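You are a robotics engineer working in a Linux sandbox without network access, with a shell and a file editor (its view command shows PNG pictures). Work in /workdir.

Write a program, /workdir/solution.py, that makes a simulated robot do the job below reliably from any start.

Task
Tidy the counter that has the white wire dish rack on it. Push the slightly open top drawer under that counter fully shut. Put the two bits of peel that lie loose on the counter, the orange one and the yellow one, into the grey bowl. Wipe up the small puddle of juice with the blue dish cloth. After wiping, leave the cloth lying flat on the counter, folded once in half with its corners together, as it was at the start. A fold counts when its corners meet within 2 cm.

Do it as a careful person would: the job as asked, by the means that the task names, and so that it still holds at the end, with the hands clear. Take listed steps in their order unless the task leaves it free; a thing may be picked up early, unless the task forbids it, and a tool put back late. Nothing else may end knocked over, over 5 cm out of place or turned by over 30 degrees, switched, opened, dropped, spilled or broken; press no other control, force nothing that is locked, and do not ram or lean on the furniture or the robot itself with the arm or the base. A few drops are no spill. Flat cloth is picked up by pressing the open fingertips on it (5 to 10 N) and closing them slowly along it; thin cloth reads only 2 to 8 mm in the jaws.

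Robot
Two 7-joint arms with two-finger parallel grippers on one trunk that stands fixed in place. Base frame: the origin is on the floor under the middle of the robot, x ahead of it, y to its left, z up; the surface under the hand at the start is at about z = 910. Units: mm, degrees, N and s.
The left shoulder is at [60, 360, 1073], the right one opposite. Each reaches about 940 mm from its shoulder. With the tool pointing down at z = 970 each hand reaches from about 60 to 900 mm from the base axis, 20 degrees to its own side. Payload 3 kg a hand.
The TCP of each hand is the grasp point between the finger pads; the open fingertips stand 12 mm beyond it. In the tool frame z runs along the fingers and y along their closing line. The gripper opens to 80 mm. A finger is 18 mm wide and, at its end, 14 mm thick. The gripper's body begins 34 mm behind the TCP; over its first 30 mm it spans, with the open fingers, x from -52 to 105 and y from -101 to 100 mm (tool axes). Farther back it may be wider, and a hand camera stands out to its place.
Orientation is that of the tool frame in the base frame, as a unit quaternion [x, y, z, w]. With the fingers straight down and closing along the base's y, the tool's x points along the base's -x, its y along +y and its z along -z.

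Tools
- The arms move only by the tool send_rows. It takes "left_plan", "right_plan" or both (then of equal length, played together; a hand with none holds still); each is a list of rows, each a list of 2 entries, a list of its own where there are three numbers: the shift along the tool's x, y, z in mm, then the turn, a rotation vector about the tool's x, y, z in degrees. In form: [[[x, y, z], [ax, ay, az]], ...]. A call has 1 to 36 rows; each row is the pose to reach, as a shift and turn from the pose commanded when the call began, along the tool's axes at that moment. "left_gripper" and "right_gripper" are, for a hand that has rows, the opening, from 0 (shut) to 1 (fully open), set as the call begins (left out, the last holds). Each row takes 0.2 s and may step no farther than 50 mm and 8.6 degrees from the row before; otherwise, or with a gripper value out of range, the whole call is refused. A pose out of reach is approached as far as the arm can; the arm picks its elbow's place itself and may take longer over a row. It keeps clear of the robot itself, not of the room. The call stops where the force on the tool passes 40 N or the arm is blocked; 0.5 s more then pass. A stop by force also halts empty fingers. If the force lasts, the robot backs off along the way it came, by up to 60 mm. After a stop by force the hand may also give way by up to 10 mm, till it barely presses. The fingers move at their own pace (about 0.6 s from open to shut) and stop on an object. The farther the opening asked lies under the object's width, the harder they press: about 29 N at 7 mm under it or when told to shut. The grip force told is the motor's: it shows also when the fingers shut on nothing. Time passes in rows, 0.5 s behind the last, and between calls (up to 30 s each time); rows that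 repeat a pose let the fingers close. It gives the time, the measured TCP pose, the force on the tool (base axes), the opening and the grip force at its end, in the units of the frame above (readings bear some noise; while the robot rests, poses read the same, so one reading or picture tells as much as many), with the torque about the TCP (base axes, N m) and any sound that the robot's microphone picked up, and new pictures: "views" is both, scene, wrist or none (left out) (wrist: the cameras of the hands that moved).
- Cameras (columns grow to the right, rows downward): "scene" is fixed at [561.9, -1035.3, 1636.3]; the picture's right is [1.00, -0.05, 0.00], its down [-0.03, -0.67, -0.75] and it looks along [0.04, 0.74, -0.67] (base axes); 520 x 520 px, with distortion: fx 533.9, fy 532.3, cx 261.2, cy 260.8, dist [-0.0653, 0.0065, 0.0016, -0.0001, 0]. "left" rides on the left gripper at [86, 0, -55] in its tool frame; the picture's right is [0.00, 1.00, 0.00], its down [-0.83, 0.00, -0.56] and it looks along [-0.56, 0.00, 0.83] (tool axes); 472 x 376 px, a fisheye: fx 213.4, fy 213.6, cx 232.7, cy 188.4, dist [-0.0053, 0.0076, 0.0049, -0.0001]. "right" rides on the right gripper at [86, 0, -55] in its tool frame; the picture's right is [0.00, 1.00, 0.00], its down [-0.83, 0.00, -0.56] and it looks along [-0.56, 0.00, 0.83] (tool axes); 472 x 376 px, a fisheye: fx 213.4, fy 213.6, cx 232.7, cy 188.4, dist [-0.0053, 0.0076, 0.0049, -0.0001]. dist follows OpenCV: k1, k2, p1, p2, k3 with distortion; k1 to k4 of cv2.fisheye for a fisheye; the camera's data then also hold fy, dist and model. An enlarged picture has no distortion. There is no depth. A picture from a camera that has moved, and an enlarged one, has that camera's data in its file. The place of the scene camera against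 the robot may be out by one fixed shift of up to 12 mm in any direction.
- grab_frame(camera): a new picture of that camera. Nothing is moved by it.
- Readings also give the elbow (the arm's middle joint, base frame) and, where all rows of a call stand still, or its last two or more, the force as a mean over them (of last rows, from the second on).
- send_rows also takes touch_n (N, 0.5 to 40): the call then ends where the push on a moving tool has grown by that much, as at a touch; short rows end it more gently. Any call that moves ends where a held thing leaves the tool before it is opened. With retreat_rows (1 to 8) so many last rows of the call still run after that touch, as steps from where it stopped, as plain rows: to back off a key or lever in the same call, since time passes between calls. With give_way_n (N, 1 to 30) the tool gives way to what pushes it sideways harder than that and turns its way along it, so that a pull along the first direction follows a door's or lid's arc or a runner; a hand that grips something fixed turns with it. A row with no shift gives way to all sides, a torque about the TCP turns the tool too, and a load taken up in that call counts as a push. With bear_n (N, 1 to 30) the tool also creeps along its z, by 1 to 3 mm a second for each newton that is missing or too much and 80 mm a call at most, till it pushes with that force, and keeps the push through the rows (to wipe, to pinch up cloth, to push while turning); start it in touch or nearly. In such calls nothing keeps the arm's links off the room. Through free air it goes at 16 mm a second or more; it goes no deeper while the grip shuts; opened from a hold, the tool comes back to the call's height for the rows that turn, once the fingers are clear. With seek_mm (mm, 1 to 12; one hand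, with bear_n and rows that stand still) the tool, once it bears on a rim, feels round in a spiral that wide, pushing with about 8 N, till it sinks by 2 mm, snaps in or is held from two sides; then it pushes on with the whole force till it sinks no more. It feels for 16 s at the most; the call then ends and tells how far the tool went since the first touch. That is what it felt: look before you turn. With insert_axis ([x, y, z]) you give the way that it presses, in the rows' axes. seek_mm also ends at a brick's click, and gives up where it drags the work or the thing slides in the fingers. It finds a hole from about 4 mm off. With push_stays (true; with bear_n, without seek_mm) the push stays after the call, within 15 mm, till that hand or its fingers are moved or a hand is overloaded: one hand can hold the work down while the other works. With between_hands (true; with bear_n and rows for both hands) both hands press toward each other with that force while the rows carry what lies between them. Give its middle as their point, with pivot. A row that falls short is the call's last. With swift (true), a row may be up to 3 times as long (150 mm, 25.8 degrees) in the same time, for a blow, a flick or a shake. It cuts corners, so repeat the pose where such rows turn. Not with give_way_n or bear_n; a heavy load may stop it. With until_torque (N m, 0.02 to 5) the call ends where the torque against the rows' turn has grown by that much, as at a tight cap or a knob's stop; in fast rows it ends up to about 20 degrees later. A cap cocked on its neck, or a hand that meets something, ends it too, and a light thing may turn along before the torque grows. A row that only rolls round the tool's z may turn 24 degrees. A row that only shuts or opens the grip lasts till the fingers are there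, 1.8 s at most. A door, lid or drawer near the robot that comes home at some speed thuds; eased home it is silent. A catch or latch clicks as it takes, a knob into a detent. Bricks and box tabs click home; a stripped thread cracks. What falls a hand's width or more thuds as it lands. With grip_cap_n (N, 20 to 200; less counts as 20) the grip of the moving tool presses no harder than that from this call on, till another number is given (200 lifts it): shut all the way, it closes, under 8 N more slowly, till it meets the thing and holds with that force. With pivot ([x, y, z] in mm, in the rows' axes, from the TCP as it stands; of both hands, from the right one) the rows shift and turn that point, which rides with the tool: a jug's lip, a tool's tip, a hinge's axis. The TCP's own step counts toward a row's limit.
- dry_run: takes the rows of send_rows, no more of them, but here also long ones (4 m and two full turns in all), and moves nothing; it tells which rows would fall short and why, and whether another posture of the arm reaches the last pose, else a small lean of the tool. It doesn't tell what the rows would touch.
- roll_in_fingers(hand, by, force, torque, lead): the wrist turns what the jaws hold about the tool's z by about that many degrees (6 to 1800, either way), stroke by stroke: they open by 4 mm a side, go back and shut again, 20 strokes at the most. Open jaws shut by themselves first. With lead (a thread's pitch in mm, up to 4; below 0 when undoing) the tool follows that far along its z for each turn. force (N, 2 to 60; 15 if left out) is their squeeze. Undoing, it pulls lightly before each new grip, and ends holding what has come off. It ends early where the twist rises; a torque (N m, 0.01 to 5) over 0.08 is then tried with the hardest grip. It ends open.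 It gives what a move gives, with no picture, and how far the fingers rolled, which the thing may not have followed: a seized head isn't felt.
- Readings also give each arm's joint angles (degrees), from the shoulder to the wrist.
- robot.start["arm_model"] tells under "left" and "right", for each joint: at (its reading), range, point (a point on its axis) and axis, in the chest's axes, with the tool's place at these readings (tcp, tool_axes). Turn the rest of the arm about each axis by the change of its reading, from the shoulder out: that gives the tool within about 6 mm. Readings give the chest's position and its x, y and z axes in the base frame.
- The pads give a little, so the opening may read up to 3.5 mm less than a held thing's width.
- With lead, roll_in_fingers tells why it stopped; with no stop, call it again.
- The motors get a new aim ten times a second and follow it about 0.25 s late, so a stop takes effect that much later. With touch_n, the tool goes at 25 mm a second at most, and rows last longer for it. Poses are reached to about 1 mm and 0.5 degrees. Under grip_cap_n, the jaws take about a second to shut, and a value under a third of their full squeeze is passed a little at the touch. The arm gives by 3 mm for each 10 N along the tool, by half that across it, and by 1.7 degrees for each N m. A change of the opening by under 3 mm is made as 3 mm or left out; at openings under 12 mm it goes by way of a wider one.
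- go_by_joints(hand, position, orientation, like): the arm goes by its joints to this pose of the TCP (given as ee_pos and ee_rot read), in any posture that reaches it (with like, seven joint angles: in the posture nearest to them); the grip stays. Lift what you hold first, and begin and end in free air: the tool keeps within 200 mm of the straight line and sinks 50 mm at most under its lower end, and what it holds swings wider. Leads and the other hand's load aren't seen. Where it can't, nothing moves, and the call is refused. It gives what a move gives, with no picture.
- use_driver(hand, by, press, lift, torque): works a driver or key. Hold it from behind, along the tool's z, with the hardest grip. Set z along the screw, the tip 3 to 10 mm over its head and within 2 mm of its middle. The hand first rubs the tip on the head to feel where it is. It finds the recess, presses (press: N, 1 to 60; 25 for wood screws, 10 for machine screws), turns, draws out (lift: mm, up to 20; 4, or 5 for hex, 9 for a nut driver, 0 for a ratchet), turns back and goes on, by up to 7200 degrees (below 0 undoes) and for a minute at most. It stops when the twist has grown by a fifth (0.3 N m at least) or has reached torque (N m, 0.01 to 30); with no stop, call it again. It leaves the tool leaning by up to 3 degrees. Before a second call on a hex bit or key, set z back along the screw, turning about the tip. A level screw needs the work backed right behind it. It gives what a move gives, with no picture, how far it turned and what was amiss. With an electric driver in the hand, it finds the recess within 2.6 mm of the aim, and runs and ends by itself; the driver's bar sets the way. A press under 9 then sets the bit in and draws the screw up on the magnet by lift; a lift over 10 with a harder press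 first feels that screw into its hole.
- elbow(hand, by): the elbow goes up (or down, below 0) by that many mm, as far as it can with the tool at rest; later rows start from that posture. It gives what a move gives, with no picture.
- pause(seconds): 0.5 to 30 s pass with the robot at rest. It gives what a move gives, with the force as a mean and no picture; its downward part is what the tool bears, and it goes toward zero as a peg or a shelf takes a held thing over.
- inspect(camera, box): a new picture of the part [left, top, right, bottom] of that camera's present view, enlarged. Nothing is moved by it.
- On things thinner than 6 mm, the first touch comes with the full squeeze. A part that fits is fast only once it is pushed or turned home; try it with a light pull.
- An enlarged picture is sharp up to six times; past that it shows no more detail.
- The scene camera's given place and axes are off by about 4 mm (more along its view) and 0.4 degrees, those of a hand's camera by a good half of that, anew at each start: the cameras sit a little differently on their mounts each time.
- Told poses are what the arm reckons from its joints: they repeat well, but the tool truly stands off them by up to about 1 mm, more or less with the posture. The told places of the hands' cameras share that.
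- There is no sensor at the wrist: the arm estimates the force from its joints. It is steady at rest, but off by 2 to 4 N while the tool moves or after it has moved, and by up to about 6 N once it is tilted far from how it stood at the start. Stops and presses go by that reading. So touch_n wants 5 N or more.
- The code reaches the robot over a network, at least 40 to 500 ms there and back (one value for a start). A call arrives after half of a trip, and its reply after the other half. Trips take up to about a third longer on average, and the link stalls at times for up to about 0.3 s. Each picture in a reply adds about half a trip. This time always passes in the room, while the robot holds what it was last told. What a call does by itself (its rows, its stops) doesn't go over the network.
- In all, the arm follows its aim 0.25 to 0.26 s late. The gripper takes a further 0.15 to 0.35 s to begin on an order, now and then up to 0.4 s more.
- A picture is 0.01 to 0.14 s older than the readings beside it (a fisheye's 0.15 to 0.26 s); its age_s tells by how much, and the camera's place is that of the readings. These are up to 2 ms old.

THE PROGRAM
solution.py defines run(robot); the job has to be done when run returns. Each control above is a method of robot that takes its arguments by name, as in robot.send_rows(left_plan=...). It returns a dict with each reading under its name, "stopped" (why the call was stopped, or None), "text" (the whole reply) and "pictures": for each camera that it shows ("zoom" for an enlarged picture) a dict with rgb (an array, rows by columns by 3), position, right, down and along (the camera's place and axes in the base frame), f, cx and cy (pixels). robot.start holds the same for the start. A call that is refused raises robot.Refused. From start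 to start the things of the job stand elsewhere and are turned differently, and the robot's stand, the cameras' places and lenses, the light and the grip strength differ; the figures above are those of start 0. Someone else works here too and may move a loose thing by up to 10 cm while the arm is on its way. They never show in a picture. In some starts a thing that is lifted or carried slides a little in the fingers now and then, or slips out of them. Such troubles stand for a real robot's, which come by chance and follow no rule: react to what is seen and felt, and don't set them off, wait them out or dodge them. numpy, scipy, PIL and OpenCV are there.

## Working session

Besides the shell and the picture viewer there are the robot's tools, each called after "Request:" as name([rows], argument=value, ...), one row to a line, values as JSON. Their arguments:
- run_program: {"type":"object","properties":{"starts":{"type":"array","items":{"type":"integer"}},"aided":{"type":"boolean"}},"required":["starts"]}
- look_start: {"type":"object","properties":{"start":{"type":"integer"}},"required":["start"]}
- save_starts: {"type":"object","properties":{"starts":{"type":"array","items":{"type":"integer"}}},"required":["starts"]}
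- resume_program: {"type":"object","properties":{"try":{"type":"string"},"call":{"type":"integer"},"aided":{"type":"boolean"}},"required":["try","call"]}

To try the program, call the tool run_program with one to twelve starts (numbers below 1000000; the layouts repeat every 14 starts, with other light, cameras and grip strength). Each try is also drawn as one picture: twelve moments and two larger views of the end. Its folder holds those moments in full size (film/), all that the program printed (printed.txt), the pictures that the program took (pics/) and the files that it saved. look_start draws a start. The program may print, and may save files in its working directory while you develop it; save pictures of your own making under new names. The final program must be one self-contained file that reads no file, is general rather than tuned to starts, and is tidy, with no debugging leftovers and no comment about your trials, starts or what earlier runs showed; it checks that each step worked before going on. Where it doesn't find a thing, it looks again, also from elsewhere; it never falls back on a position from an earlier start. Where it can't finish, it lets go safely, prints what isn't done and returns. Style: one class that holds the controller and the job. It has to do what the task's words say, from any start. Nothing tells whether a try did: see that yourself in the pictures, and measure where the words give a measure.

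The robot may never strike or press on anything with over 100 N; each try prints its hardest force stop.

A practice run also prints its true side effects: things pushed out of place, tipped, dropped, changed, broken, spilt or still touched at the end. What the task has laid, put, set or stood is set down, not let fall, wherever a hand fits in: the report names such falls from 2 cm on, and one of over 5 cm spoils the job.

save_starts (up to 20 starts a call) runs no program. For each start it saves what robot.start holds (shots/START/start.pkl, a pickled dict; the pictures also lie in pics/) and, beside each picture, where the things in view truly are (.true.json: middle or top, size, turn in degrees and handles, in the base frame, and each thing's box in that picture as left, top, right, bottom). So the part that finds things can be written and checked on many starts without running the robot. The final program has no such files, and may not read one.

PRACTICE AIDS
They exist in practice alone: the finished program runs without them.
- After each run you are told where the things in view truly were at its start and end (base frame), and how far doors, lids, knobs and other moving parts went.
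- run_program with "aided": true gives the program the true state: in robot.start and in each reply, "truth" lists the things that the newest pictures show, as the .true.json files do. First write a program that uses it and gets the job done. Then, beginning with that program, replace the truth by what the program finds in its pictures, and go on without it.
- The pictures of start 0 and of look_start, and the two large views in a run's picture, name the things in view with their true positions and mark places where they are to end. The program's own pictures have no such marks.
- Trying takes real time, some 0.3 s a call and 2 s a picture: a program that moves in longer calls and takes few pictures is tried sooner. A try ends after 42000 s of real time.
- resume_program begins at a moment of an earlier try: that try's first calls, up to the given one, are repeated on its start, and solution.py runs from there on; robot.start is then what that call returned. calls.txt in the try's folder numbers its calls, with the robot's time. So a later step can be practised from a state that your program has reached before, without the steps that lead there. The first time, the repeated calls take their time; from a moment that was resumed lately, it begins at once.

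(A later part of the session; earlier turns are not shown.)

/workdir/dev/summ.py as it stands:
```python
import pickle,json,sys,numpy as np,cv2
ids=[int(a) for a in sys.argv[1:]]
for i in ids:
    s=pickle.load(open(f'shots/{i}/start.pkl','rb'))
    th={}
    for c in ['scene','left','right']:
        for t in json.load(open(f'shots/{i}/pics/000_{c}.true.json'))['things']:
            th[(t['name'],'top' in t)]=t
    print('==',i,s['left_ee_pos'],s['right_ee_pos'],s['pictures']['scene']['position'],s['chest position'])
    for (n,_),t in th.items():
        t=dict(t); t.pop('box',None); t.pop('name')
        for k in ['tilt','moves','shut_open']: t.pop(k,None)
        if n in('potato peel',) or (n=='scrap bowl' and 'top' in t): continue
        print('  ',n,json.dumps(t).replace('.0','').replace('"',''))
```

View /workdir/view/wr0.png

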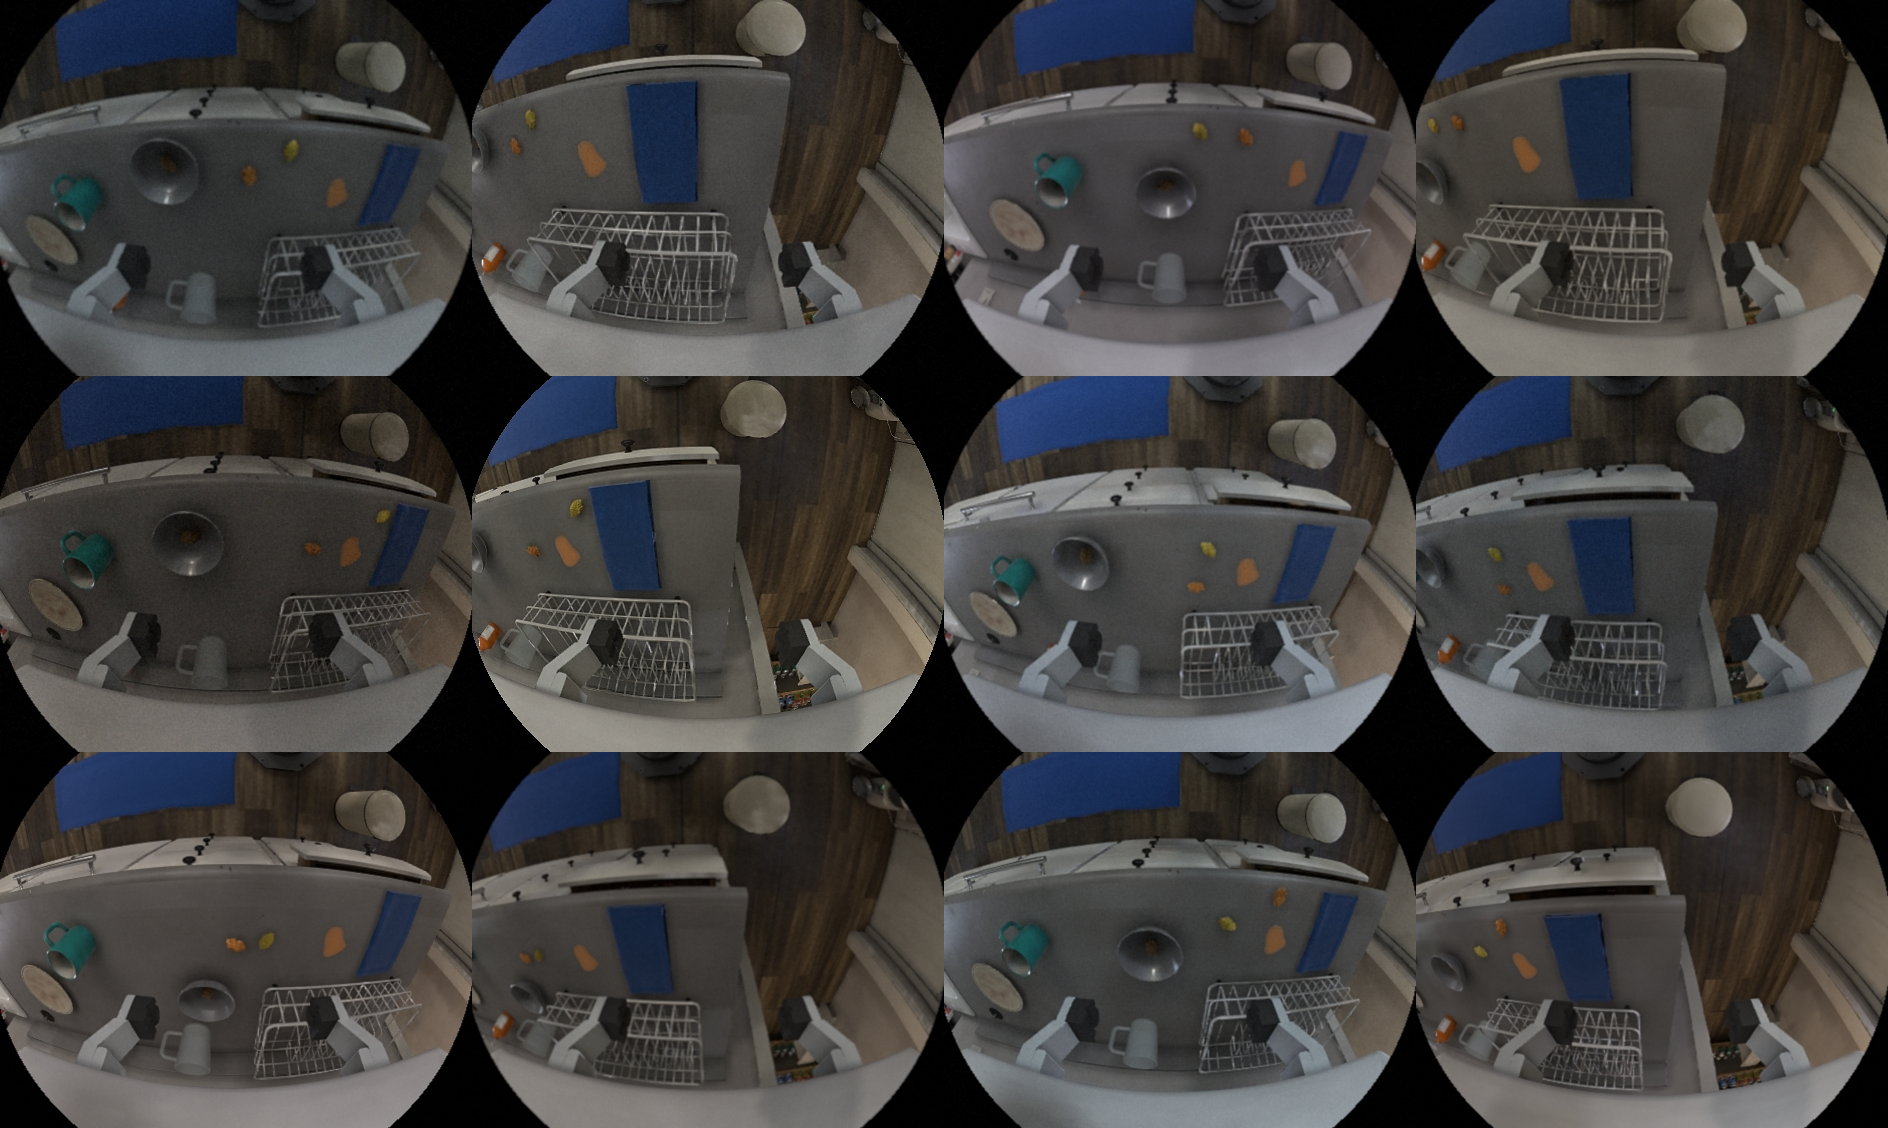

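View /workdir/view/wr1.png

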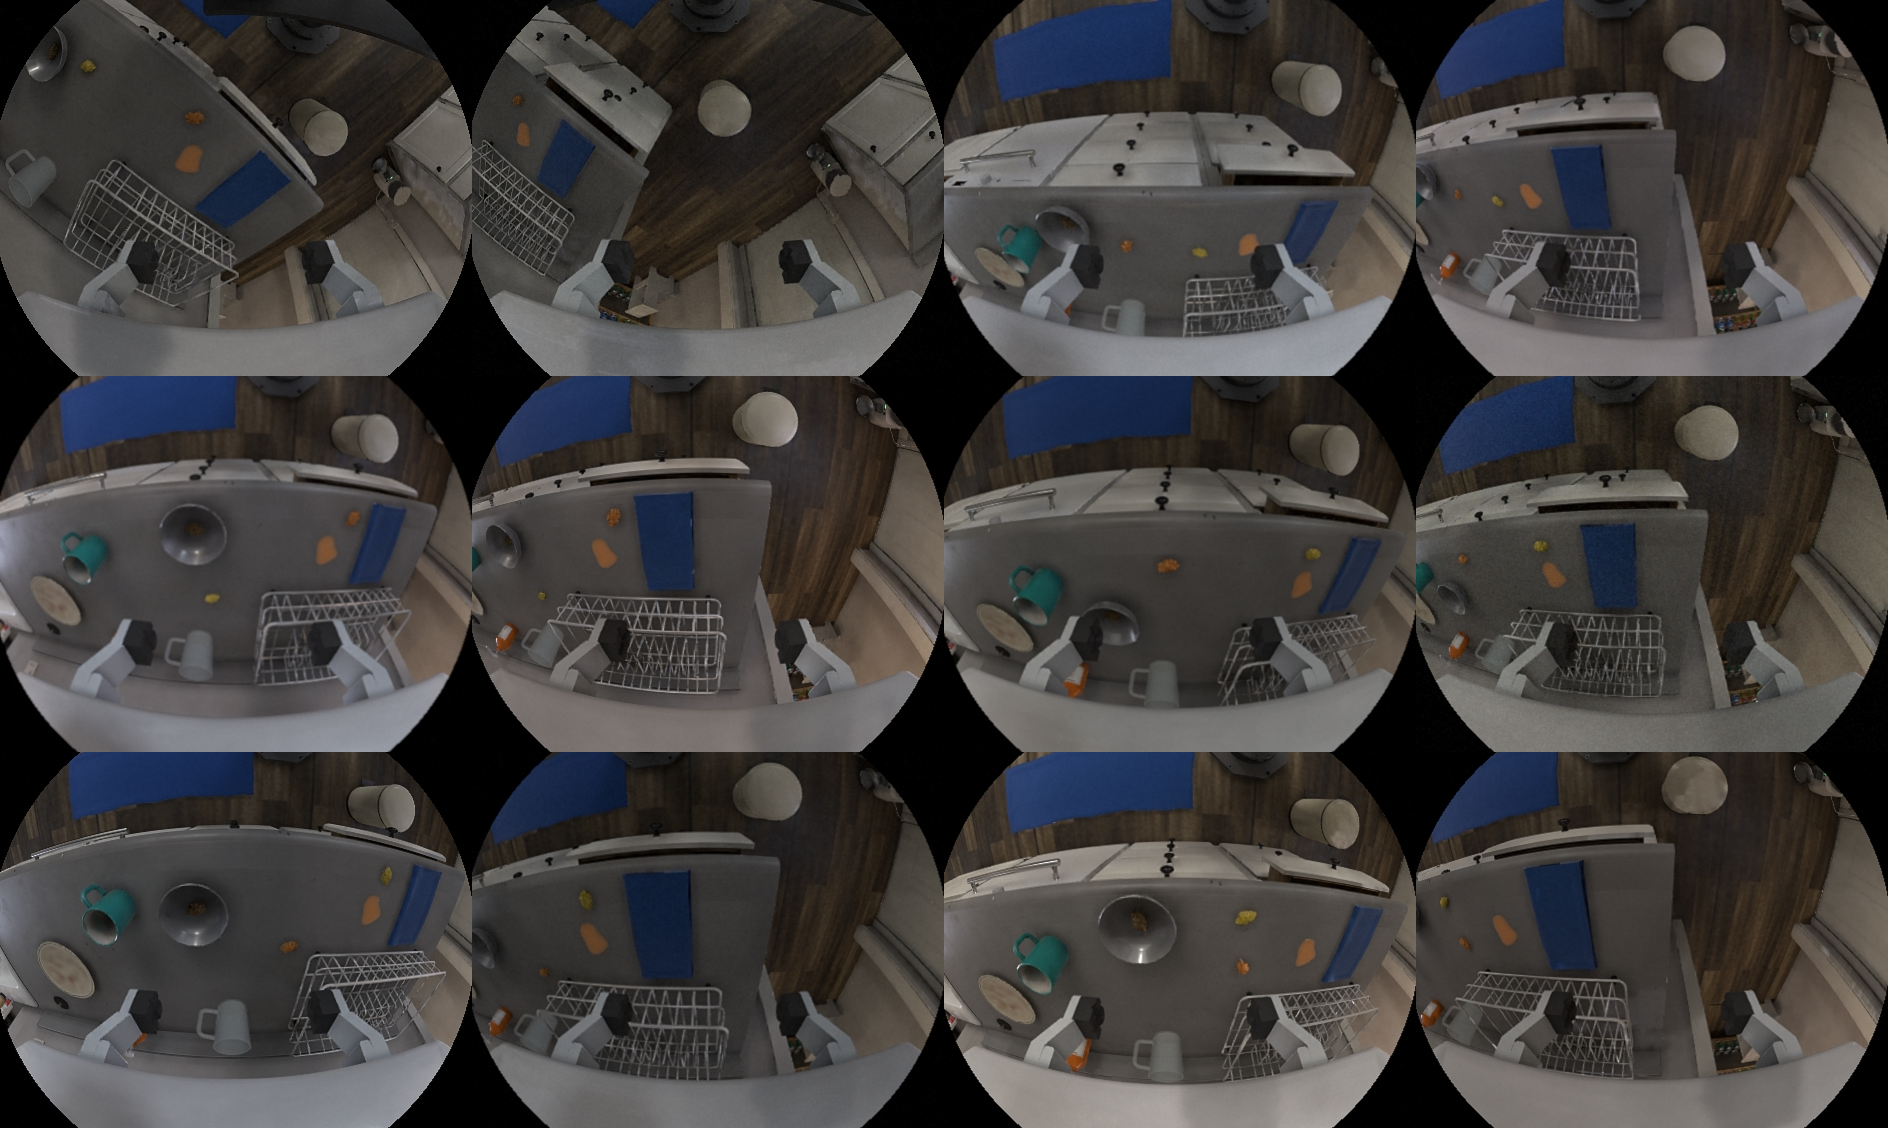

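Request:
save_starts(starts=[14,15,16,17,18,19,20,21,22,23,24,25,26,27,34,48,62,36,39,35])

```text
shots/14: start.pkl, pics/000_scene.true.json, pics/000_right.true.json, pics/000_left.true.json
shots/15: start.pkl, pics/000_scene.true.json, pics/000_right.true.json, pics/000_left.true.json
shots/16: start.pkl, pics/000_scene.true.json, pics/000_right.true.json, pics/000_left.true.json
shots/17: start.pkl, pics/000_scene.true.json, pics/000_right.true.json, pics/000_left.true.json
shots/18: start.pkl, pics/000_scene.true.json, pics/000_right.true.json, pics/000_left.true.json
shots/19: start.pkl, pics/000_scene.true.json, pics/000_right.true.json, pics/000_left.true.json
shots/20: start.pkl, pics/000_scene.true.json, pics/000_right.true.json, pics/000_left.true.json
shots/21: start.pkl, pics/000_scene.true.json, pics/000_right.true.json, pics/000_left.true.json
shots/22: start.pkl, pics/000_scene.true.json, pics/000_right.true.json, pics/000_left.true.json
shots/23: start.pkl, pics/000_scene.true.json, pics/000_right.true.json, pics/000_left.true.json
shots/24: start.pkl, pics/000_scene.true.json, pics/000_right.true.json, pics/000_left.true.json
shots/25: start.pkl, pics/000_scene.true.json, pics/000_right.true.json, pics/000_left.true.json
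shots/26: start.pkl, pics/000_scene.true.json, pics/000_right.true.json, pics/000_left.true.json
shots/27: start.pkl, pics/000_scene.true.json, pics/000_right.true.json, pics/000_left.true.json
shots/34: start.pkl, pics/000_scene.true.json, pics/000_right.true.json, pics/000_left.true.json
shots/48: start.pkl, pics/000_scene.true.json, pics/000_right.true.json, pics/000_left.true.json
shots/62: start.pkl, pics/000_scene.true.json, pics/000_right.true.json, pics/000_left.true.json
shots/36: start.pkl, pics/000_scene.true.json, pics/000_right.true.json, pics/000_left.true.json
shots/39: start.pkl, pics/000_scene.true.json, pics/000_right.true.json, pics/000_left.true.json
shots/35: start.pkl, pics/000_scene.true.json, pics/000_right.true.json, pics/000_left.true.json
```

```bash
cd /workdir; cat > dev/lib.py <<'E'
import pickle,json,numpy as np,cv2
def load(i): return pickle.load(open(f'/workdir/shots/{i}/start.pkl','rb'))
def truth(i):
    th={}
    for c in ['scene','left','right']:
        for t in json.load(open(f'/workdir/shots/{i}/pics/000_{c}.true.json'))['things']:
            th[t['name']+(' top' if 'top' in t else '')]=t
    return th
def project(p,P):
    P=np.asarray(P,float); d=P-np.asarray(p['position'])
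    x=d@np.asarray(p['right']); y=d@np.asarray(p['down']); z=d@np.asarray(p['along'])
    m=p.get('model'); k=p.get('dist')
    if m=='fisheye':
        r=np.hypot(x,y)+1e-9; t=np.arctan2(r,z)
        td=t*(1+k[0]*t**2+k[1]*t**4+k[2]*t**6+k[3]*t**8)
        u,v=x/r*td,y/r*td
    else:
        z=np.maximum(z,1e-6); u,v=x/z,y/z
        if k is not None:
            r2=u*u+v*v; g=1+k[0]*r2+k[1]*r2**2+k[4]*r2**3
            u,v=u*g+2*k[2]*u*v+k[3]*(r2+2*u*u), v*g+k[2]*(r2+2*v*v)+2*k[3]*u*v
    return np.stack([p['f']*u+p['cx'],p.get('fy',p['f'])*v+p['cy']],-1)
def ray(p,uv):
    uv=np.asarray(uv,float).reshape(-1,1,2)
    K=np.array([[p['f'],0,p['cx']],[0,p.get('fy',p['f']),p['cy']],[0,0,1]])
    if p.get('model')=='fisheye':
        n=cv2.fisheye.undistortPoints(uv,K,np.asarray(p['dist'],float)).reshape(-1,2)
    else:
        n=cv2.undistortPoints(uv,K,np.asarray(p.get('dist',np.zeros(5)),float)).reshape(-1,2)
    d=n[:,:1]*np.asarray(p['right'])+n[:,1:]*np.asarray(p['down'])+np.asarray(p['along'])
    return d/np.linalg.norm(d,axis=1,keepdims=True)
def onz(p,uv,z):
    d=ray(p,uv); o=np.asarray(p['position']); return o+d*((z-o[2])/d[:,2:])
def tri(obs):
    A=np.zeros((3,3));b=np.zeros(3)
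    for o,d in obs:
        M=np.eye(3)-np.outer(d,d);A+=M;b+=M@o
    return np.linalg.solve(A,b)
def ortho(p,x0,x1,y0,y1,z=915,res=1.0):
    X,Y=np.meshgrid(np.arange(x0,x1,res),np.arange(y0,y1,res),indexing='ij')
    uv=project(p,np.stack([X,Y,np.full_like(X,z,dtype=float)],-1)).astype(np.float32)
    return cv2.remap(p['rgb'],uv[...,0],uv[...,1],cv2.INTER_CUBIC)
def loadpic(f):
    f=f[:-4] if f.endswith('.png') else f
    p=json.load(open(f+'.json')); p['rgb']=cv2.imread(f+'.png')[...,::-1].copy()
    for k in('position','right','down','along','dist'):
        if k in p: p[k]=np.array(p[k],float)
    return p
def save(n,im): cv2.imwrite(f'/workdir/view/{n}.png',np.ascontiguousarray(im[...,::-1]) if im.ndim==3 else im)
def gain(im,g=1.6): return np.clip(im.astype(float)*g,0,255).astype(np.uint8)
E
python3 - <<'E'
import sys; sys.path.insert(0,'/workdir/dev')
from lib import *
s=load(0)
out=[]
for c in('left','right','scene'):
    o=gain(ortho(s['pictures'][c],450,1200,-800,450,915))
    for x in range(500,1200,100): cv2.line(o,(0,x-450),(15,x-450),(255,255,0)); cv2.putText(o,str(x),(16,x-450+4),0,.4,(255,255,0))
    for y in range(-800,450,100): cv2.line(o,(y+800,0),(y+800,15),(255,255,0)); cv2.putText(o,str(y),(y+800-10,26),0,.4,(255,255,0))
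    out.append(o)
save('o',np.vstack(out[:2]))
E
```

```text
(no output)
```

View /workdir/view/o.png

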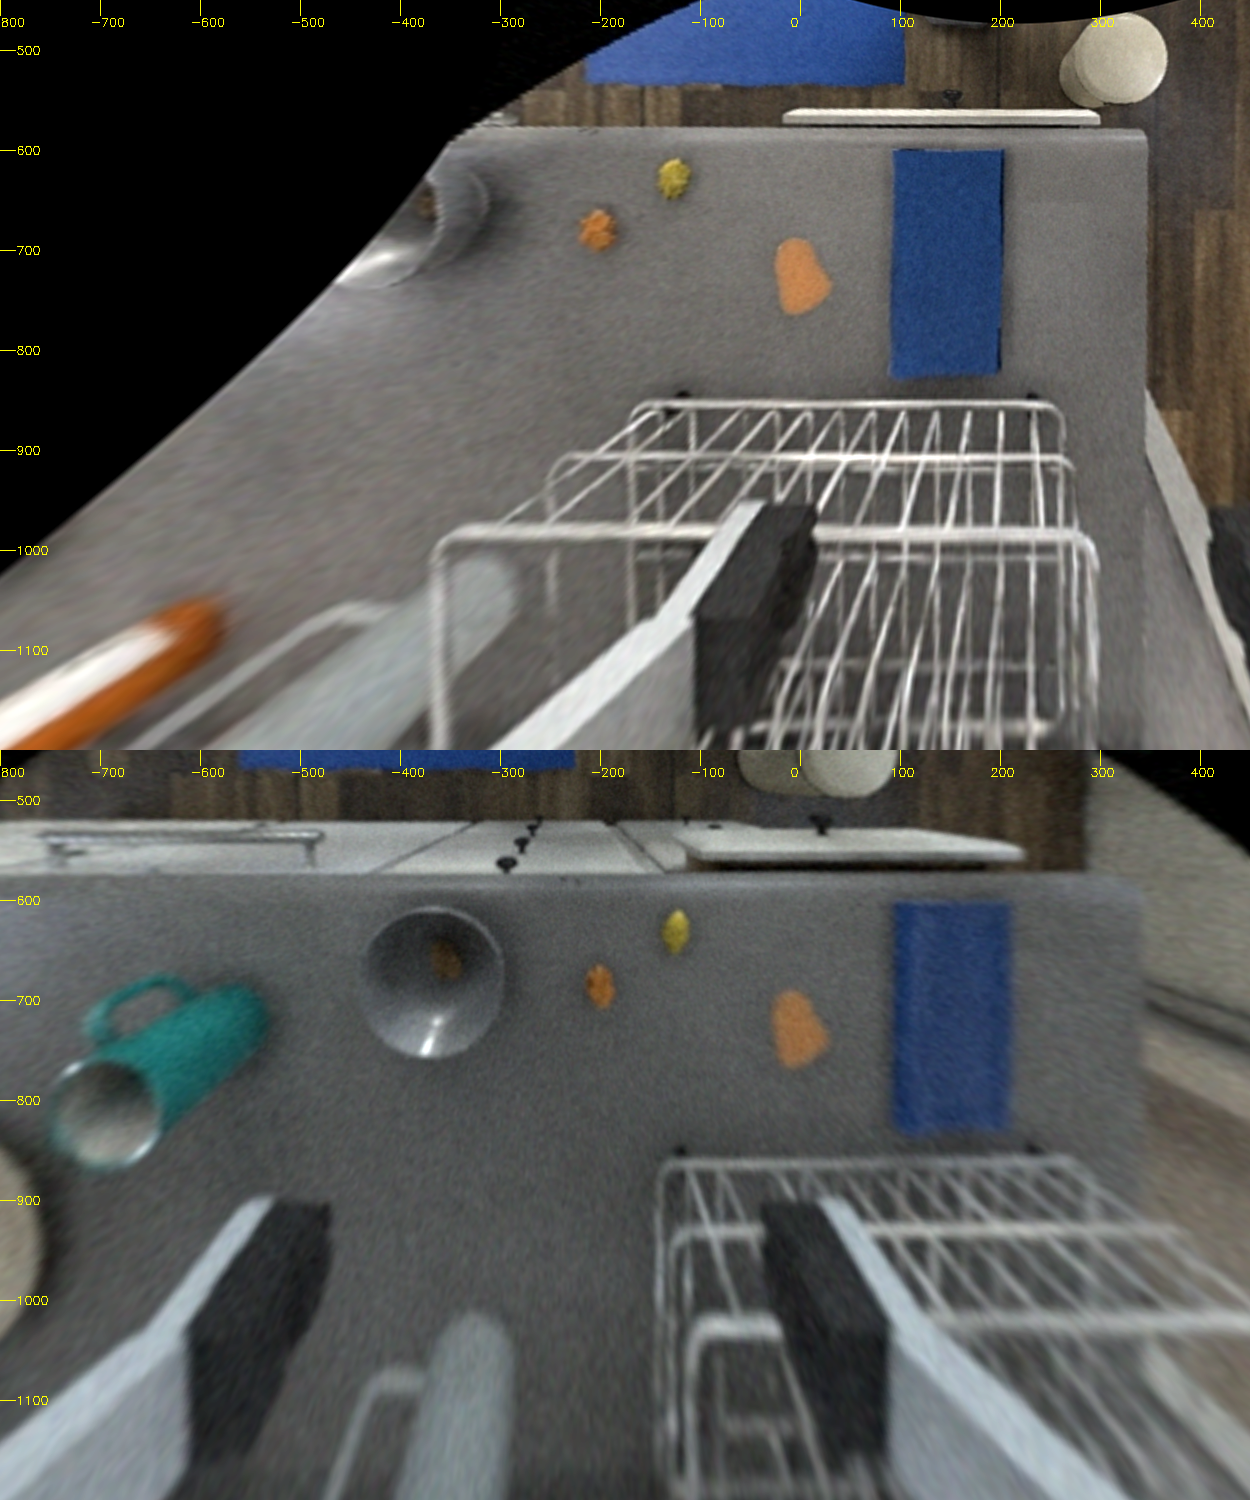

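```bash
cd /workdir; python3 dev/summ.py 14 20 34 48 22 36 | cut -c1-200; python3 - <<'E'
import sys; sys.path.insert(0,'/workdir/dev')
from lib import *
out=[]
for i in (0,14,1,15,20,34):
    s=load(i); out.append(s['pictures']['scene']['rgb'])
save('o',np.vstack([np.hstack(out[:3]),np.hstack(out[3:])]))
for i in (0,14,6,20,34):
    print({c:(p['f'],p['cx'],p['cy'],p['dist'].tolist(),p['rgb'].shape) for c,p in load(i)['pictures'].items()})
E
```

```text
== 14 [584.3, 308.8, 1264.6] [575.5, -250.6, 1208.3] [  517.2 -1377.7  1775. ] [0.0, 0.0, 1073.0]
   towel cabinet top drawer {centre: [763, 126, 761], handles: [[537, 126, 778]], axis: [-1, 0, 0], now: 60}
   orange peel {centre: [683, -196, 922], size: [42, 28, 14], yaw: -168, foot_top_z: [915, 929]}
   lemon rind {centre: [630, -122, 922], size: [42, 28, 14], yaw: 179, foot_top_z: [915, 929]}
   dish cloth {centre: [710, 151, 921], corners: [[600, 96, 918], [821, 95, 918], [819, 204, 918], [599, 206, 918]], top_z: 927, own_corners: [[599, 206, 918], [599, 202, 925], [819, 200, 924], [819, 
   sink counter {top: [895, -165, 915], size: [970, 530], yaw: -90}
   scrap bowl {centre: [656, -346, 938], size: [130, 124, 46], yaw: 24, foot_top_z: [915, 961]}
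   mug {centre: [704, -570, 963], size: [119, 80, 95], yaw: -150, foot_top_z: [915, 1010], handles: [[658, -596, 969]]}
== 20 [479.5, -71.8, 1236.5] [344.7, -393.4, 1252.8] [ -704.2 -1253.8  1706.8] [0.1, 0.1, 1073.0]
   towel cabinet top drawer {centre: [629, -450, 761], handles: [[469, -291, 778]], axis: [-0.71, 0.71, 0], now: 60}
   orange peel {centre: [419, -494, 922], size: [42, 28, 14], yaw: -93, foot_top_z: [915, 929]}
   lemon rind {centre: [276, -725, 922], size: [42, 28, 14], yaw: 79, foot_top_z: [915, 929]}
   dish cloth {centre: [609, -395, 921], corners: [[492, -356, 918], [648, -513, 918], [724, -435, 918], [569, -278, 918]], top_z: 927, own_corners: [[569, -278, 918], [567, -281, 925], [721, -438, 92
   sink counter {top: [516, -750, 915], size: [970, 530], yaw: -135}
== 34 [403.5, -76.3, 1266.3] [459.5, -501.1, 1265.4] [ -286.1 -1024.3  1776.4] [0.0, 0.1, 1073.0]
   towel cabinet top drawer {centre: [629, -451, 761], handles: [[469, -291, 778]], axis: [-0.71, 0.71, 0], now: 60}
   orange peel {centre: [419, -494, 922], size: [42, 28, 14], yaw: -93, foot_top_z: [915, 929]}
   lemon rind {centre: [276, -725, 922], size: [42, 28, 14], yaw: 79, foot_top_z: [915, 929]}
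   dish cloth {centre: [609, -395, 921], corners: [[492, -356, 918], [648, -513, 918], [724, -435, 918], [569, -278, 918]], top_z: 927, own_corners: [[569, -278, 918], [567, -281, 925], [721, -438, 92
   sink counter {top: [516, -750, 915], size: [970, 530], yaw: -135}
   dish rack {centre: [742, -658, 978], size: [420, 320, 125], yaw: -135, foot_top_z: [915, 1040]}
== 48 [483.3, -36.5, 1282.2] [446.2, -490.5, 1256.8] [ -375.4 -1121.4  1628.9] [-0.1, -0.0, 1073.0]
   towel cabinet top drawer {centre: [629, -450, 761], handles: [[469, -291, 778]], axis: [-0.71, 0.71, 0], now: 60}
   orange peel {centre: [419, -494, 922], size: [42, 28, 14], yaw: -93, foot_top_z: [915, 929]}
   lemon rind {centre: [276, -725, 922], size: [42, 28, 14], yaw: 79, foot_top_z: [915, 929]}
   dish cloth {centre: [609, -395, 921], corners: [[492, -356, 918], [648, -513, 918], [724, -435, 918], [569, -278, 918]], top_z: 927, own_corners: [[569, -278, 918], [567, -281, 925], [721, -438, 92
   sink counter {top: [516, -750, 915], size: [970, 530], yaw: -135}
== 22 [494.2, 212.1, 1235.2] [488.0, -175.1, 1217.3] [  435.8 -1444.7  1698.7] [0.1, -0.0, 1073.2]
   towel cabinet top drawer {centre: [763, 76, 761], handles: [[537, 76, 778]], axis: [-1, 0, 0], now: 60}
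   orange peel {centre: [642, -2, 922], size: [42, 28, 14], yaw: 154, foot_top_z: [915, 929]}
   lemon rind {centre: [871, -318, 922], size: [42, 28, 14], yaw: -58, foot_top_z: [915, 929]}
   dish cloth {centre: [710, 101, 921], corners: [[600, 47, 918], [821, 45, 918], [819, 154, 918], [599, 156, 918]], top_z: 927, own_corners: [[599, 156, 918], [599, 152, 925], [819, 150, 924], [819, 
   sink counter {top: [895, -215, 915], size: [970, 530], yaw: -90}
   scrap bowl {centre: [675, -344, 938], size: [130, 124, 46], yaw: -111, foot_top_z: [915, 961]}
== 36 [538.9, 258.6, 1183.2] [527.3, -193.9, 1196.3] [ -454.3 -1255.1  1957.2] [0.0, 0.1, 1073.0]
   towel cabinet top drawer {centre: [763, 76, 761], handles: [[537, 76, 778]], axis: [-1, 0, 0], now: 60}
   orange peel {centre: [642, -2, 922], size: [42, 28, 14], yaw: 154, foot_top_z: [915, 929]}
   lemon rind {centre: [871, -318, 922], size: [42, 28, 14], yaw: -58, foot_top_z: [915, 929]}
   dish cloth {centre: [710, 101, 921], corners: [[600, 46, 918], [821, 45, 918], [819, 154, 918], [599, 156, 918]], top_z: 927, own_corners: [[599, 156, 918], [599, 152, 925], [819, 150, 924], [819, 
   sink counter {top: [895, -215, 915], size: [970, 530], yaw: -90}
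   scrap bowl {centre: [675, -344, 938], size: [130, 124, 46], yaw: -111, foot_top_z: [915, 961]}
{'scene': (533.9, 261.2, 260.8, [-0.0653, 0.0065, 0.0016, -0.0001, 0.0], (520, 520, 3)), 'right': (213.4, 232.7, 188.4, [-0.0053, 0.0076, 0.0049, -0.0001], (376, 472, 3)), 'left': (213.4, 232.7, 188.4, [-0.0053, 0.0076, 0.0049, -0.0001], (376, 472, 3))}
{'scene': (646.6, 261.2, 260.8, [-0.0653, 0.0065, 0.0016, -0.0001, 0.0], (520, 520, 3)), 'right': (213.4, 232.7, 188.4, [-0.0053, 0.0076, 0.0049, -0.0001], (376, 472, 3)), 'left': (213.4, 232.7, 188.4, [-0.0053, 0.0076, 0.0049, -0.0001], (376, 472, 3))}
{'scene': (513.7, 261.2, 260.8, [-0.0653, 0.0065, 0.0016, -0.0001, 0.0], (520, 520, 3)), 'right': (213.4, 232.7, 188.4, [-0.0053, 0.0076, 0.0049, -0.0001], (376, 472, 3)), 'left': (213.4, 232.7, 188.4, [-0.0053, 0.0076, 0.0049, -0.0001], (376, 472, 3))}
{'scene': (646.6, 261.2, 260.8, [-0.0653, 0.0065, 0.0016, -0.0001, 0.0], (520, 520, 3)), 'right': (213.4, 232.7, 188.4, [-0.0053, 0.0076, 0.0049, -0.0001], (376, 472, 3)), 'left': (213.4, 232.7, 188.4, [-0.0053, 0.0076, 0.0049, -0.0001], (376, 472, 3))}
{'scene': (495.8, 261.2, 260.8, [-0.0653, 0.0065, 0.0016, -0.0001, 0.0], (520, 520, 3)), 'right': (213.4, 232.7, 188.4, [-0.0053, 0.0076, 0.0049, -0.0001], (376, 472, 3)), 'left': (213.4, 232.7, 188.4, [-0.0053, 0.0076, 0.0049, -0.0001], (376, 472, 3))}
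```

View /workdir/view/o.png

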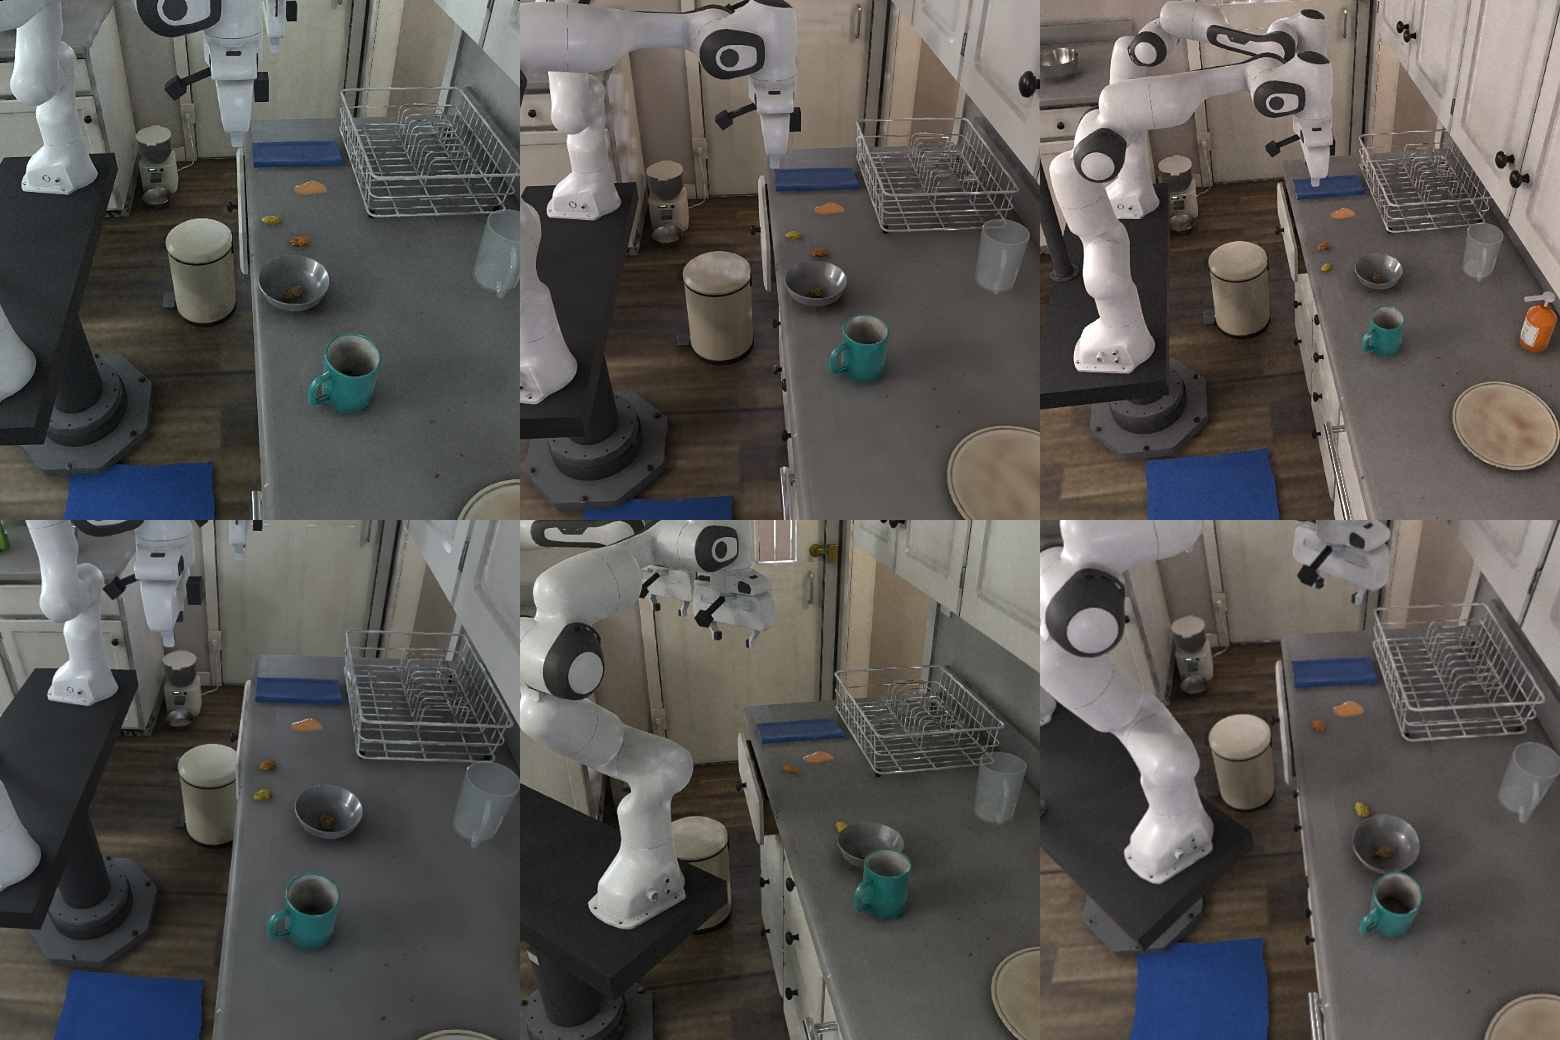

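```bash
cd /workdir; cat > dev/base.py <<'E'
import numpy as np, cv2, pickle
from scipy.spatial.transform import Rotation as Rot, Slerp

def down(yaw=0.0, tilt=0.0):
    """tool down; yaw about z; tilt>0 points the fingers away from the camera side"""
    return Rot.from_euler('z', yaw, degrees=True) * Rot.from_euler('y', -tilt, degrees=True) * Rot.from_quat([0, 1, 0, 0])

class B:
    def __init__(s, robot):
        s.r = robot; s.last = robot.start
    def pose(s, h):
        return np.array(s.last[h + '_ee_pos'], float), Rot.from_quat(s.last[h + '_ee_rot'])
    def log(s, tag, h):
        L = s.last
        print(tag, 't', L['t'], h, L[h + '_ee_pos'], 'F', L[h + '_force'], 'T', L[h+'_wrist_torque'], 'w', L[h + '_grip_width'], L[h + '_grasp_force'], 'q', L[h + '_joint angles'], 'stop', L['stopped'])
        extra=[l for l in L['text'].split('\n') if not l.startswith(('left_','right_','chest','t:'))]
        if extra: print('    ',extra)
        for t in L.get('truth', []) or []:
            if isinstance(t,dict) and t['name'] == 'dish cloth': print('    cloth', t['centre'], t['corners'], t['own_corners'], t['top_z'], t['lies_open'])
    def rows(s, h, way, step=40, turn=8):
        p0, R0 = s.pose(h); p, R = p0, R0; out = []
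        for q, Q in way:
            q = np.array(q, float); Q = R if Q is None else Q
            n = max(1, int(np.ceil(max(np.linalg.norm(q - p) / step, np.degrees((R.inv() * Q).magnitude()) / turn))))
            rv = (R.inv() * Q).as_rotvec()
            for i in range(1, n + 1):
                out.append([R0.inv().apply(p + (q - p) * i / n - p0).tolist(), (R0.inv() * R * Rot.from_rotvec(rv * i / n)).as_rotvec(degrees=True).tolist()])
            p, R = q, Q
        return out
    def go(s, h, *way, step=40, turn=8, grip=None, tag='go', **kw):
        rows = s.rows(h, way, step, turn)
        assert len(rows) <= 36, len(rows)
        if grip is not None: kw[h + '_gripper'] = grip
        s.last = s.r.send_rows(**{h + '_plan': rows}, **kw)
        s.log(tag, h); return s.last
    def still(s, h, n=3, grip=None, tag='still', **kw):
        if grip is not None: kw[h + '_gripper'] = grip
        s.last = s.r.send_rows(**{h + '_plan': [[[0,0,0],[0,0,0]]]*n}, **kw)
        s.log(tag, h); return s.last
    def rel(s, h, *ds, **kw):
        p, R = s.pose(h)
        return s.go(h, *[(p + np.array(d, float), R) for d in ds], **kw)
E
cat > dev/e1.py <<'E'
def run(robot):
    b=B(robot)
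    print([k for k in robot.start], [a for a in dir(robot) if not a.startswith('_')])
    R=down(0)
    b.go('left',([700,120,1050],R),views='both')
    print(b.last['text']); print(list(b.last), b.last.get('truth'))
    z=robot.inspect(camera='left',box=[100,60,340,300]); print(z['text'], {k:(v if k!='rgb' else v.shape) for k,v in z['pictures']['zoom'].items()})
    R=down(-90)
    b.go('left',([705,125,1050],R),([705,125,955],R),views='both')
    b.rel('left',[0,0,-30],step=3,touch_n=5,tag='touch',views='wrist')
    b.still('left',5,bear_n=6,tag='bear')
    b.rel('left',[0,-50,0],step=10,bear_n=6,views='both')
    b.rel('left',[0,-50,0],step=10,bear_n=6,views='both')
    b.rel('left',[0,-70,0],step=10,bear_n=6,views='both')
    b.rel('left',[0,170,0],step=10,bear_n=6,views='both')
    b.rel('left',[0,0,120],views='both')
E
cat dev/base.py dev/e1.py > solution.py
```

```text
(no output)
```

Request:
run_program(starts=[0], aided=true)

```text
start 0: the program ran to its end; ended at 26 s after 10 calls; force stops 0; side effects: none; picture: runs/003_start0/film.png
truly, at the start (base frame, mm): towel cabinet top drawer middle [763.0, 126.0, 761.0], slid to 60.0 (shut 0.0, open 400.0); orange peel middle [683.0, -196.0, 922.0], turned -168.0 degrees; scrap bowl top [656.0, -346.0, 920.0], turned 24.0 degrees; lemon rind middle [630.0, -122.0, 922.0], turned 179.0 degrees; dish cloth middle [710.0, 151.0, 921.0], its own corners [[599.0, 206.0, 918.0], [599.0, 202.0, 925.0], [819.0, 200.0, 924.0], [819.0, 204.0, 918.0]], 52% lying open; sink counter top [895.0, -165.0, 915.0], turned -90.0 degrees; scrap bowl middle [656.0, -346.0, 938.0], turned 24.0 degrees; potato peel middle [656.0, -346.0, 927.0], turned 24.0 degrees; dish rack middle [990.0, 60.0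, 978.0], turned -90.0 degrees; mug middle [704.0, -570.0, 963.0], turned -150.0 degrees
truly, at the end (base frame, mm): towel cabinet top drawer middle [763.0, 126.0, 761.0], slid to 60.0 (shut 0.0, open 400.0); orange peel middle [683.0, -196.0, 922.0], turned -168.0 degrees; scrap bowl top [656.0, -346.0, 920.0], turned 24.0 degrees; lemon rind middle [630.0, -122.0, 922.0], turned 179.0 degrees; dish cloth middle [710.0, 148.0, 921.0], its own corners [[600.0, 204.0, 918.0], [600.0, 200.0, 925.0], [820.0, 197.0, 924.0], [820.0, 202.0, 918.0]], 52% lying open; sink counter top [895.0, -165.0, 915.0], turned -90.0 degrees; dish rack middle [990.0, 60.0, 978.0], turned -90.0 degrees; scrap bowl middle [656.0, -346.0, 938.0], turned 24.0 degrees; potato peel middle [656.0, -346.0, 927.0], turned 24.0 degrees; mug middle [704.0, -570.0, 963.0], turned -150.0 degrees
truly, parts that move: towel cabinet top drawer slides from 0 (shut) to 400 (open) mm: 60 at the start, 60 to 60 on the way, 60 at the end; towel cabinet second drawer slides from 0 (shut) to 400 (open) mm: 0 at the start, 0 to 0 on the way, 0 at the end; cutlery cabinet top drawer slides from 0 (shut) to 400 (open) mm: 0 at the start, 0 to 0 on the way, 0 at the end; cutlery cabinet second drawer slides from 0 (shut) to 400 (open) mm: 0 at the start, 0 to 0 on the way, 0 at the end
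s allow a turn about the tool's z of: [160.0, -210.0]"]
    cloth [710.0, 150.0, 920.0] [[601.0, 96.0, 919.0], [821.0, 95.0, 918.0], [819.0, 204.0, 918.0], [599.0, 205.0, 918.0]] [[599.0, 205.0, 918.0], [600.0, 201.0, 925.0], [819.0, 199.0, 924.0], [819.0, 204.0, 918.0]] 927.0 0.51
go t 14.1 left [706.0, 76.0, 933.2] F [0.0, 1.0, 4.6] T [0.14, 0.18, -0.02] w 79.8 0.1 q [8.5, 37.2, 19.0, 87.4, -13.3, 57.5, -58.7] stop None
     ["left joints allow a turn about the tool's z of: [170.0, -190.0]"]
    cloth [711.0, 101.0, 920.0] [[602.0, 46.0, 919.0], [822.0, 45.0, 918.0], [820.0, 155.0, 918.0], [600.0, 156.0, 918.0]] [[600.0, 156.0, 918.0], [600.0, 152.0, 925.0], [820.0, 150.0, 924.0], [820.0, 155.0, 918.0]] 927.0 0.52
go t 16.4 left [705.4, 26.4, 933.1] F [-0.7, 2.6, 7.2] T [0.11, 0.17, -0.07] w 79.8 0.1 q [13.1, 41.4, 19.0, 80.4, -14.2, 60.5, -55.2] stop None
     ["left joints allow a turn about the tool's z of: [170.0, -190.0]"]
    cloth [710.0, 51.0, 920.0] [[601.0, -3.0, 919.0], [821.0, -4.0, 918.0], [819.0, 105.0, 918.0], [599.0, 107.0, 918.0]] [[599.0, 107.0, 918.0], [600.0, 102.0, 925.0], [819.0, 100.0, 924.0], [819.0, 105.0, 918.0]] 927.0 0.52
go t 19.0 left [705.8, -43.8, 933.3] F [0.3, 1.9, 7.2] T [0.13, 0.16, 0.0] w 79.8 0.0 q [20.1, 49.3, 18.7, 66.4, -15.2, 66.4, -51.1] stop None
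     ["left joints allow a turn about the tool's z of: [170.0, -180.0]"]
    cloth [711.0, -19.0, 920.0] [[601.0, -74.0, 919.0], [821.0, -74.0, 918.0], [819.0, 35.0, 918.0], [599.0, 36.0, 918.0]] [[599.0, 36.0, 918.0], [600.0, 32.0, 925.0], [819.0, 30.0, 924.0], [819.0, 35.0, 918.0]] 927.0 0.51
go t 23.7 left [705.6, 123.9, 933.3] F [-0.6, -5.4, 3.9] T [0.29, -0.14, 0.06] w 79.8 0.1 q [4.3, 33.7, 18.8, 93.1, -12.2, 55.0, -62.9] stop None
     ["left joints allow a turn about the tool's z of: [160.0, -210.0]"]
    cloth [711.0, 148.0, 920.0] [[601.0, 94.0, 919.0], [821.0, 92.0, 918.0], [820.0, 201.0, 918.0], [600.0, 203.0, 918.0]] [[600.0, 203.0, 918.0], [600.0, 199.0, 925.0], [820.0, 196.0, 924.0], [820.0, 201.0, 918.0]] 927.0 0.52
go t 25.6 left [705.4, 124.7, 1048.8] F [-2.7, 0.1, -1.0] T [0.1, -0.08, 0.12] w 80.0 0.0 q [3.8, 27.1, 20.3, 85.9, -9.5, 68.8, -64.5] stop None
     ["left joints allow a turn about the tool's z of: [160.0, -190.0]"]
    cloth [710.0, 148.0, 921.0] [[600.0, 95.0, 918.0], [821.0, 92.0, 918.0], [820.0, 202.0, 918.0], [600.0, 204.0, 918.0]] [[600.0, 204.0, 918.0], [600.0, 200.0, 925.0], [820.0, 197.0, 924.0], [820.0, 202.0, 918.0]] 927.0 0.52
```

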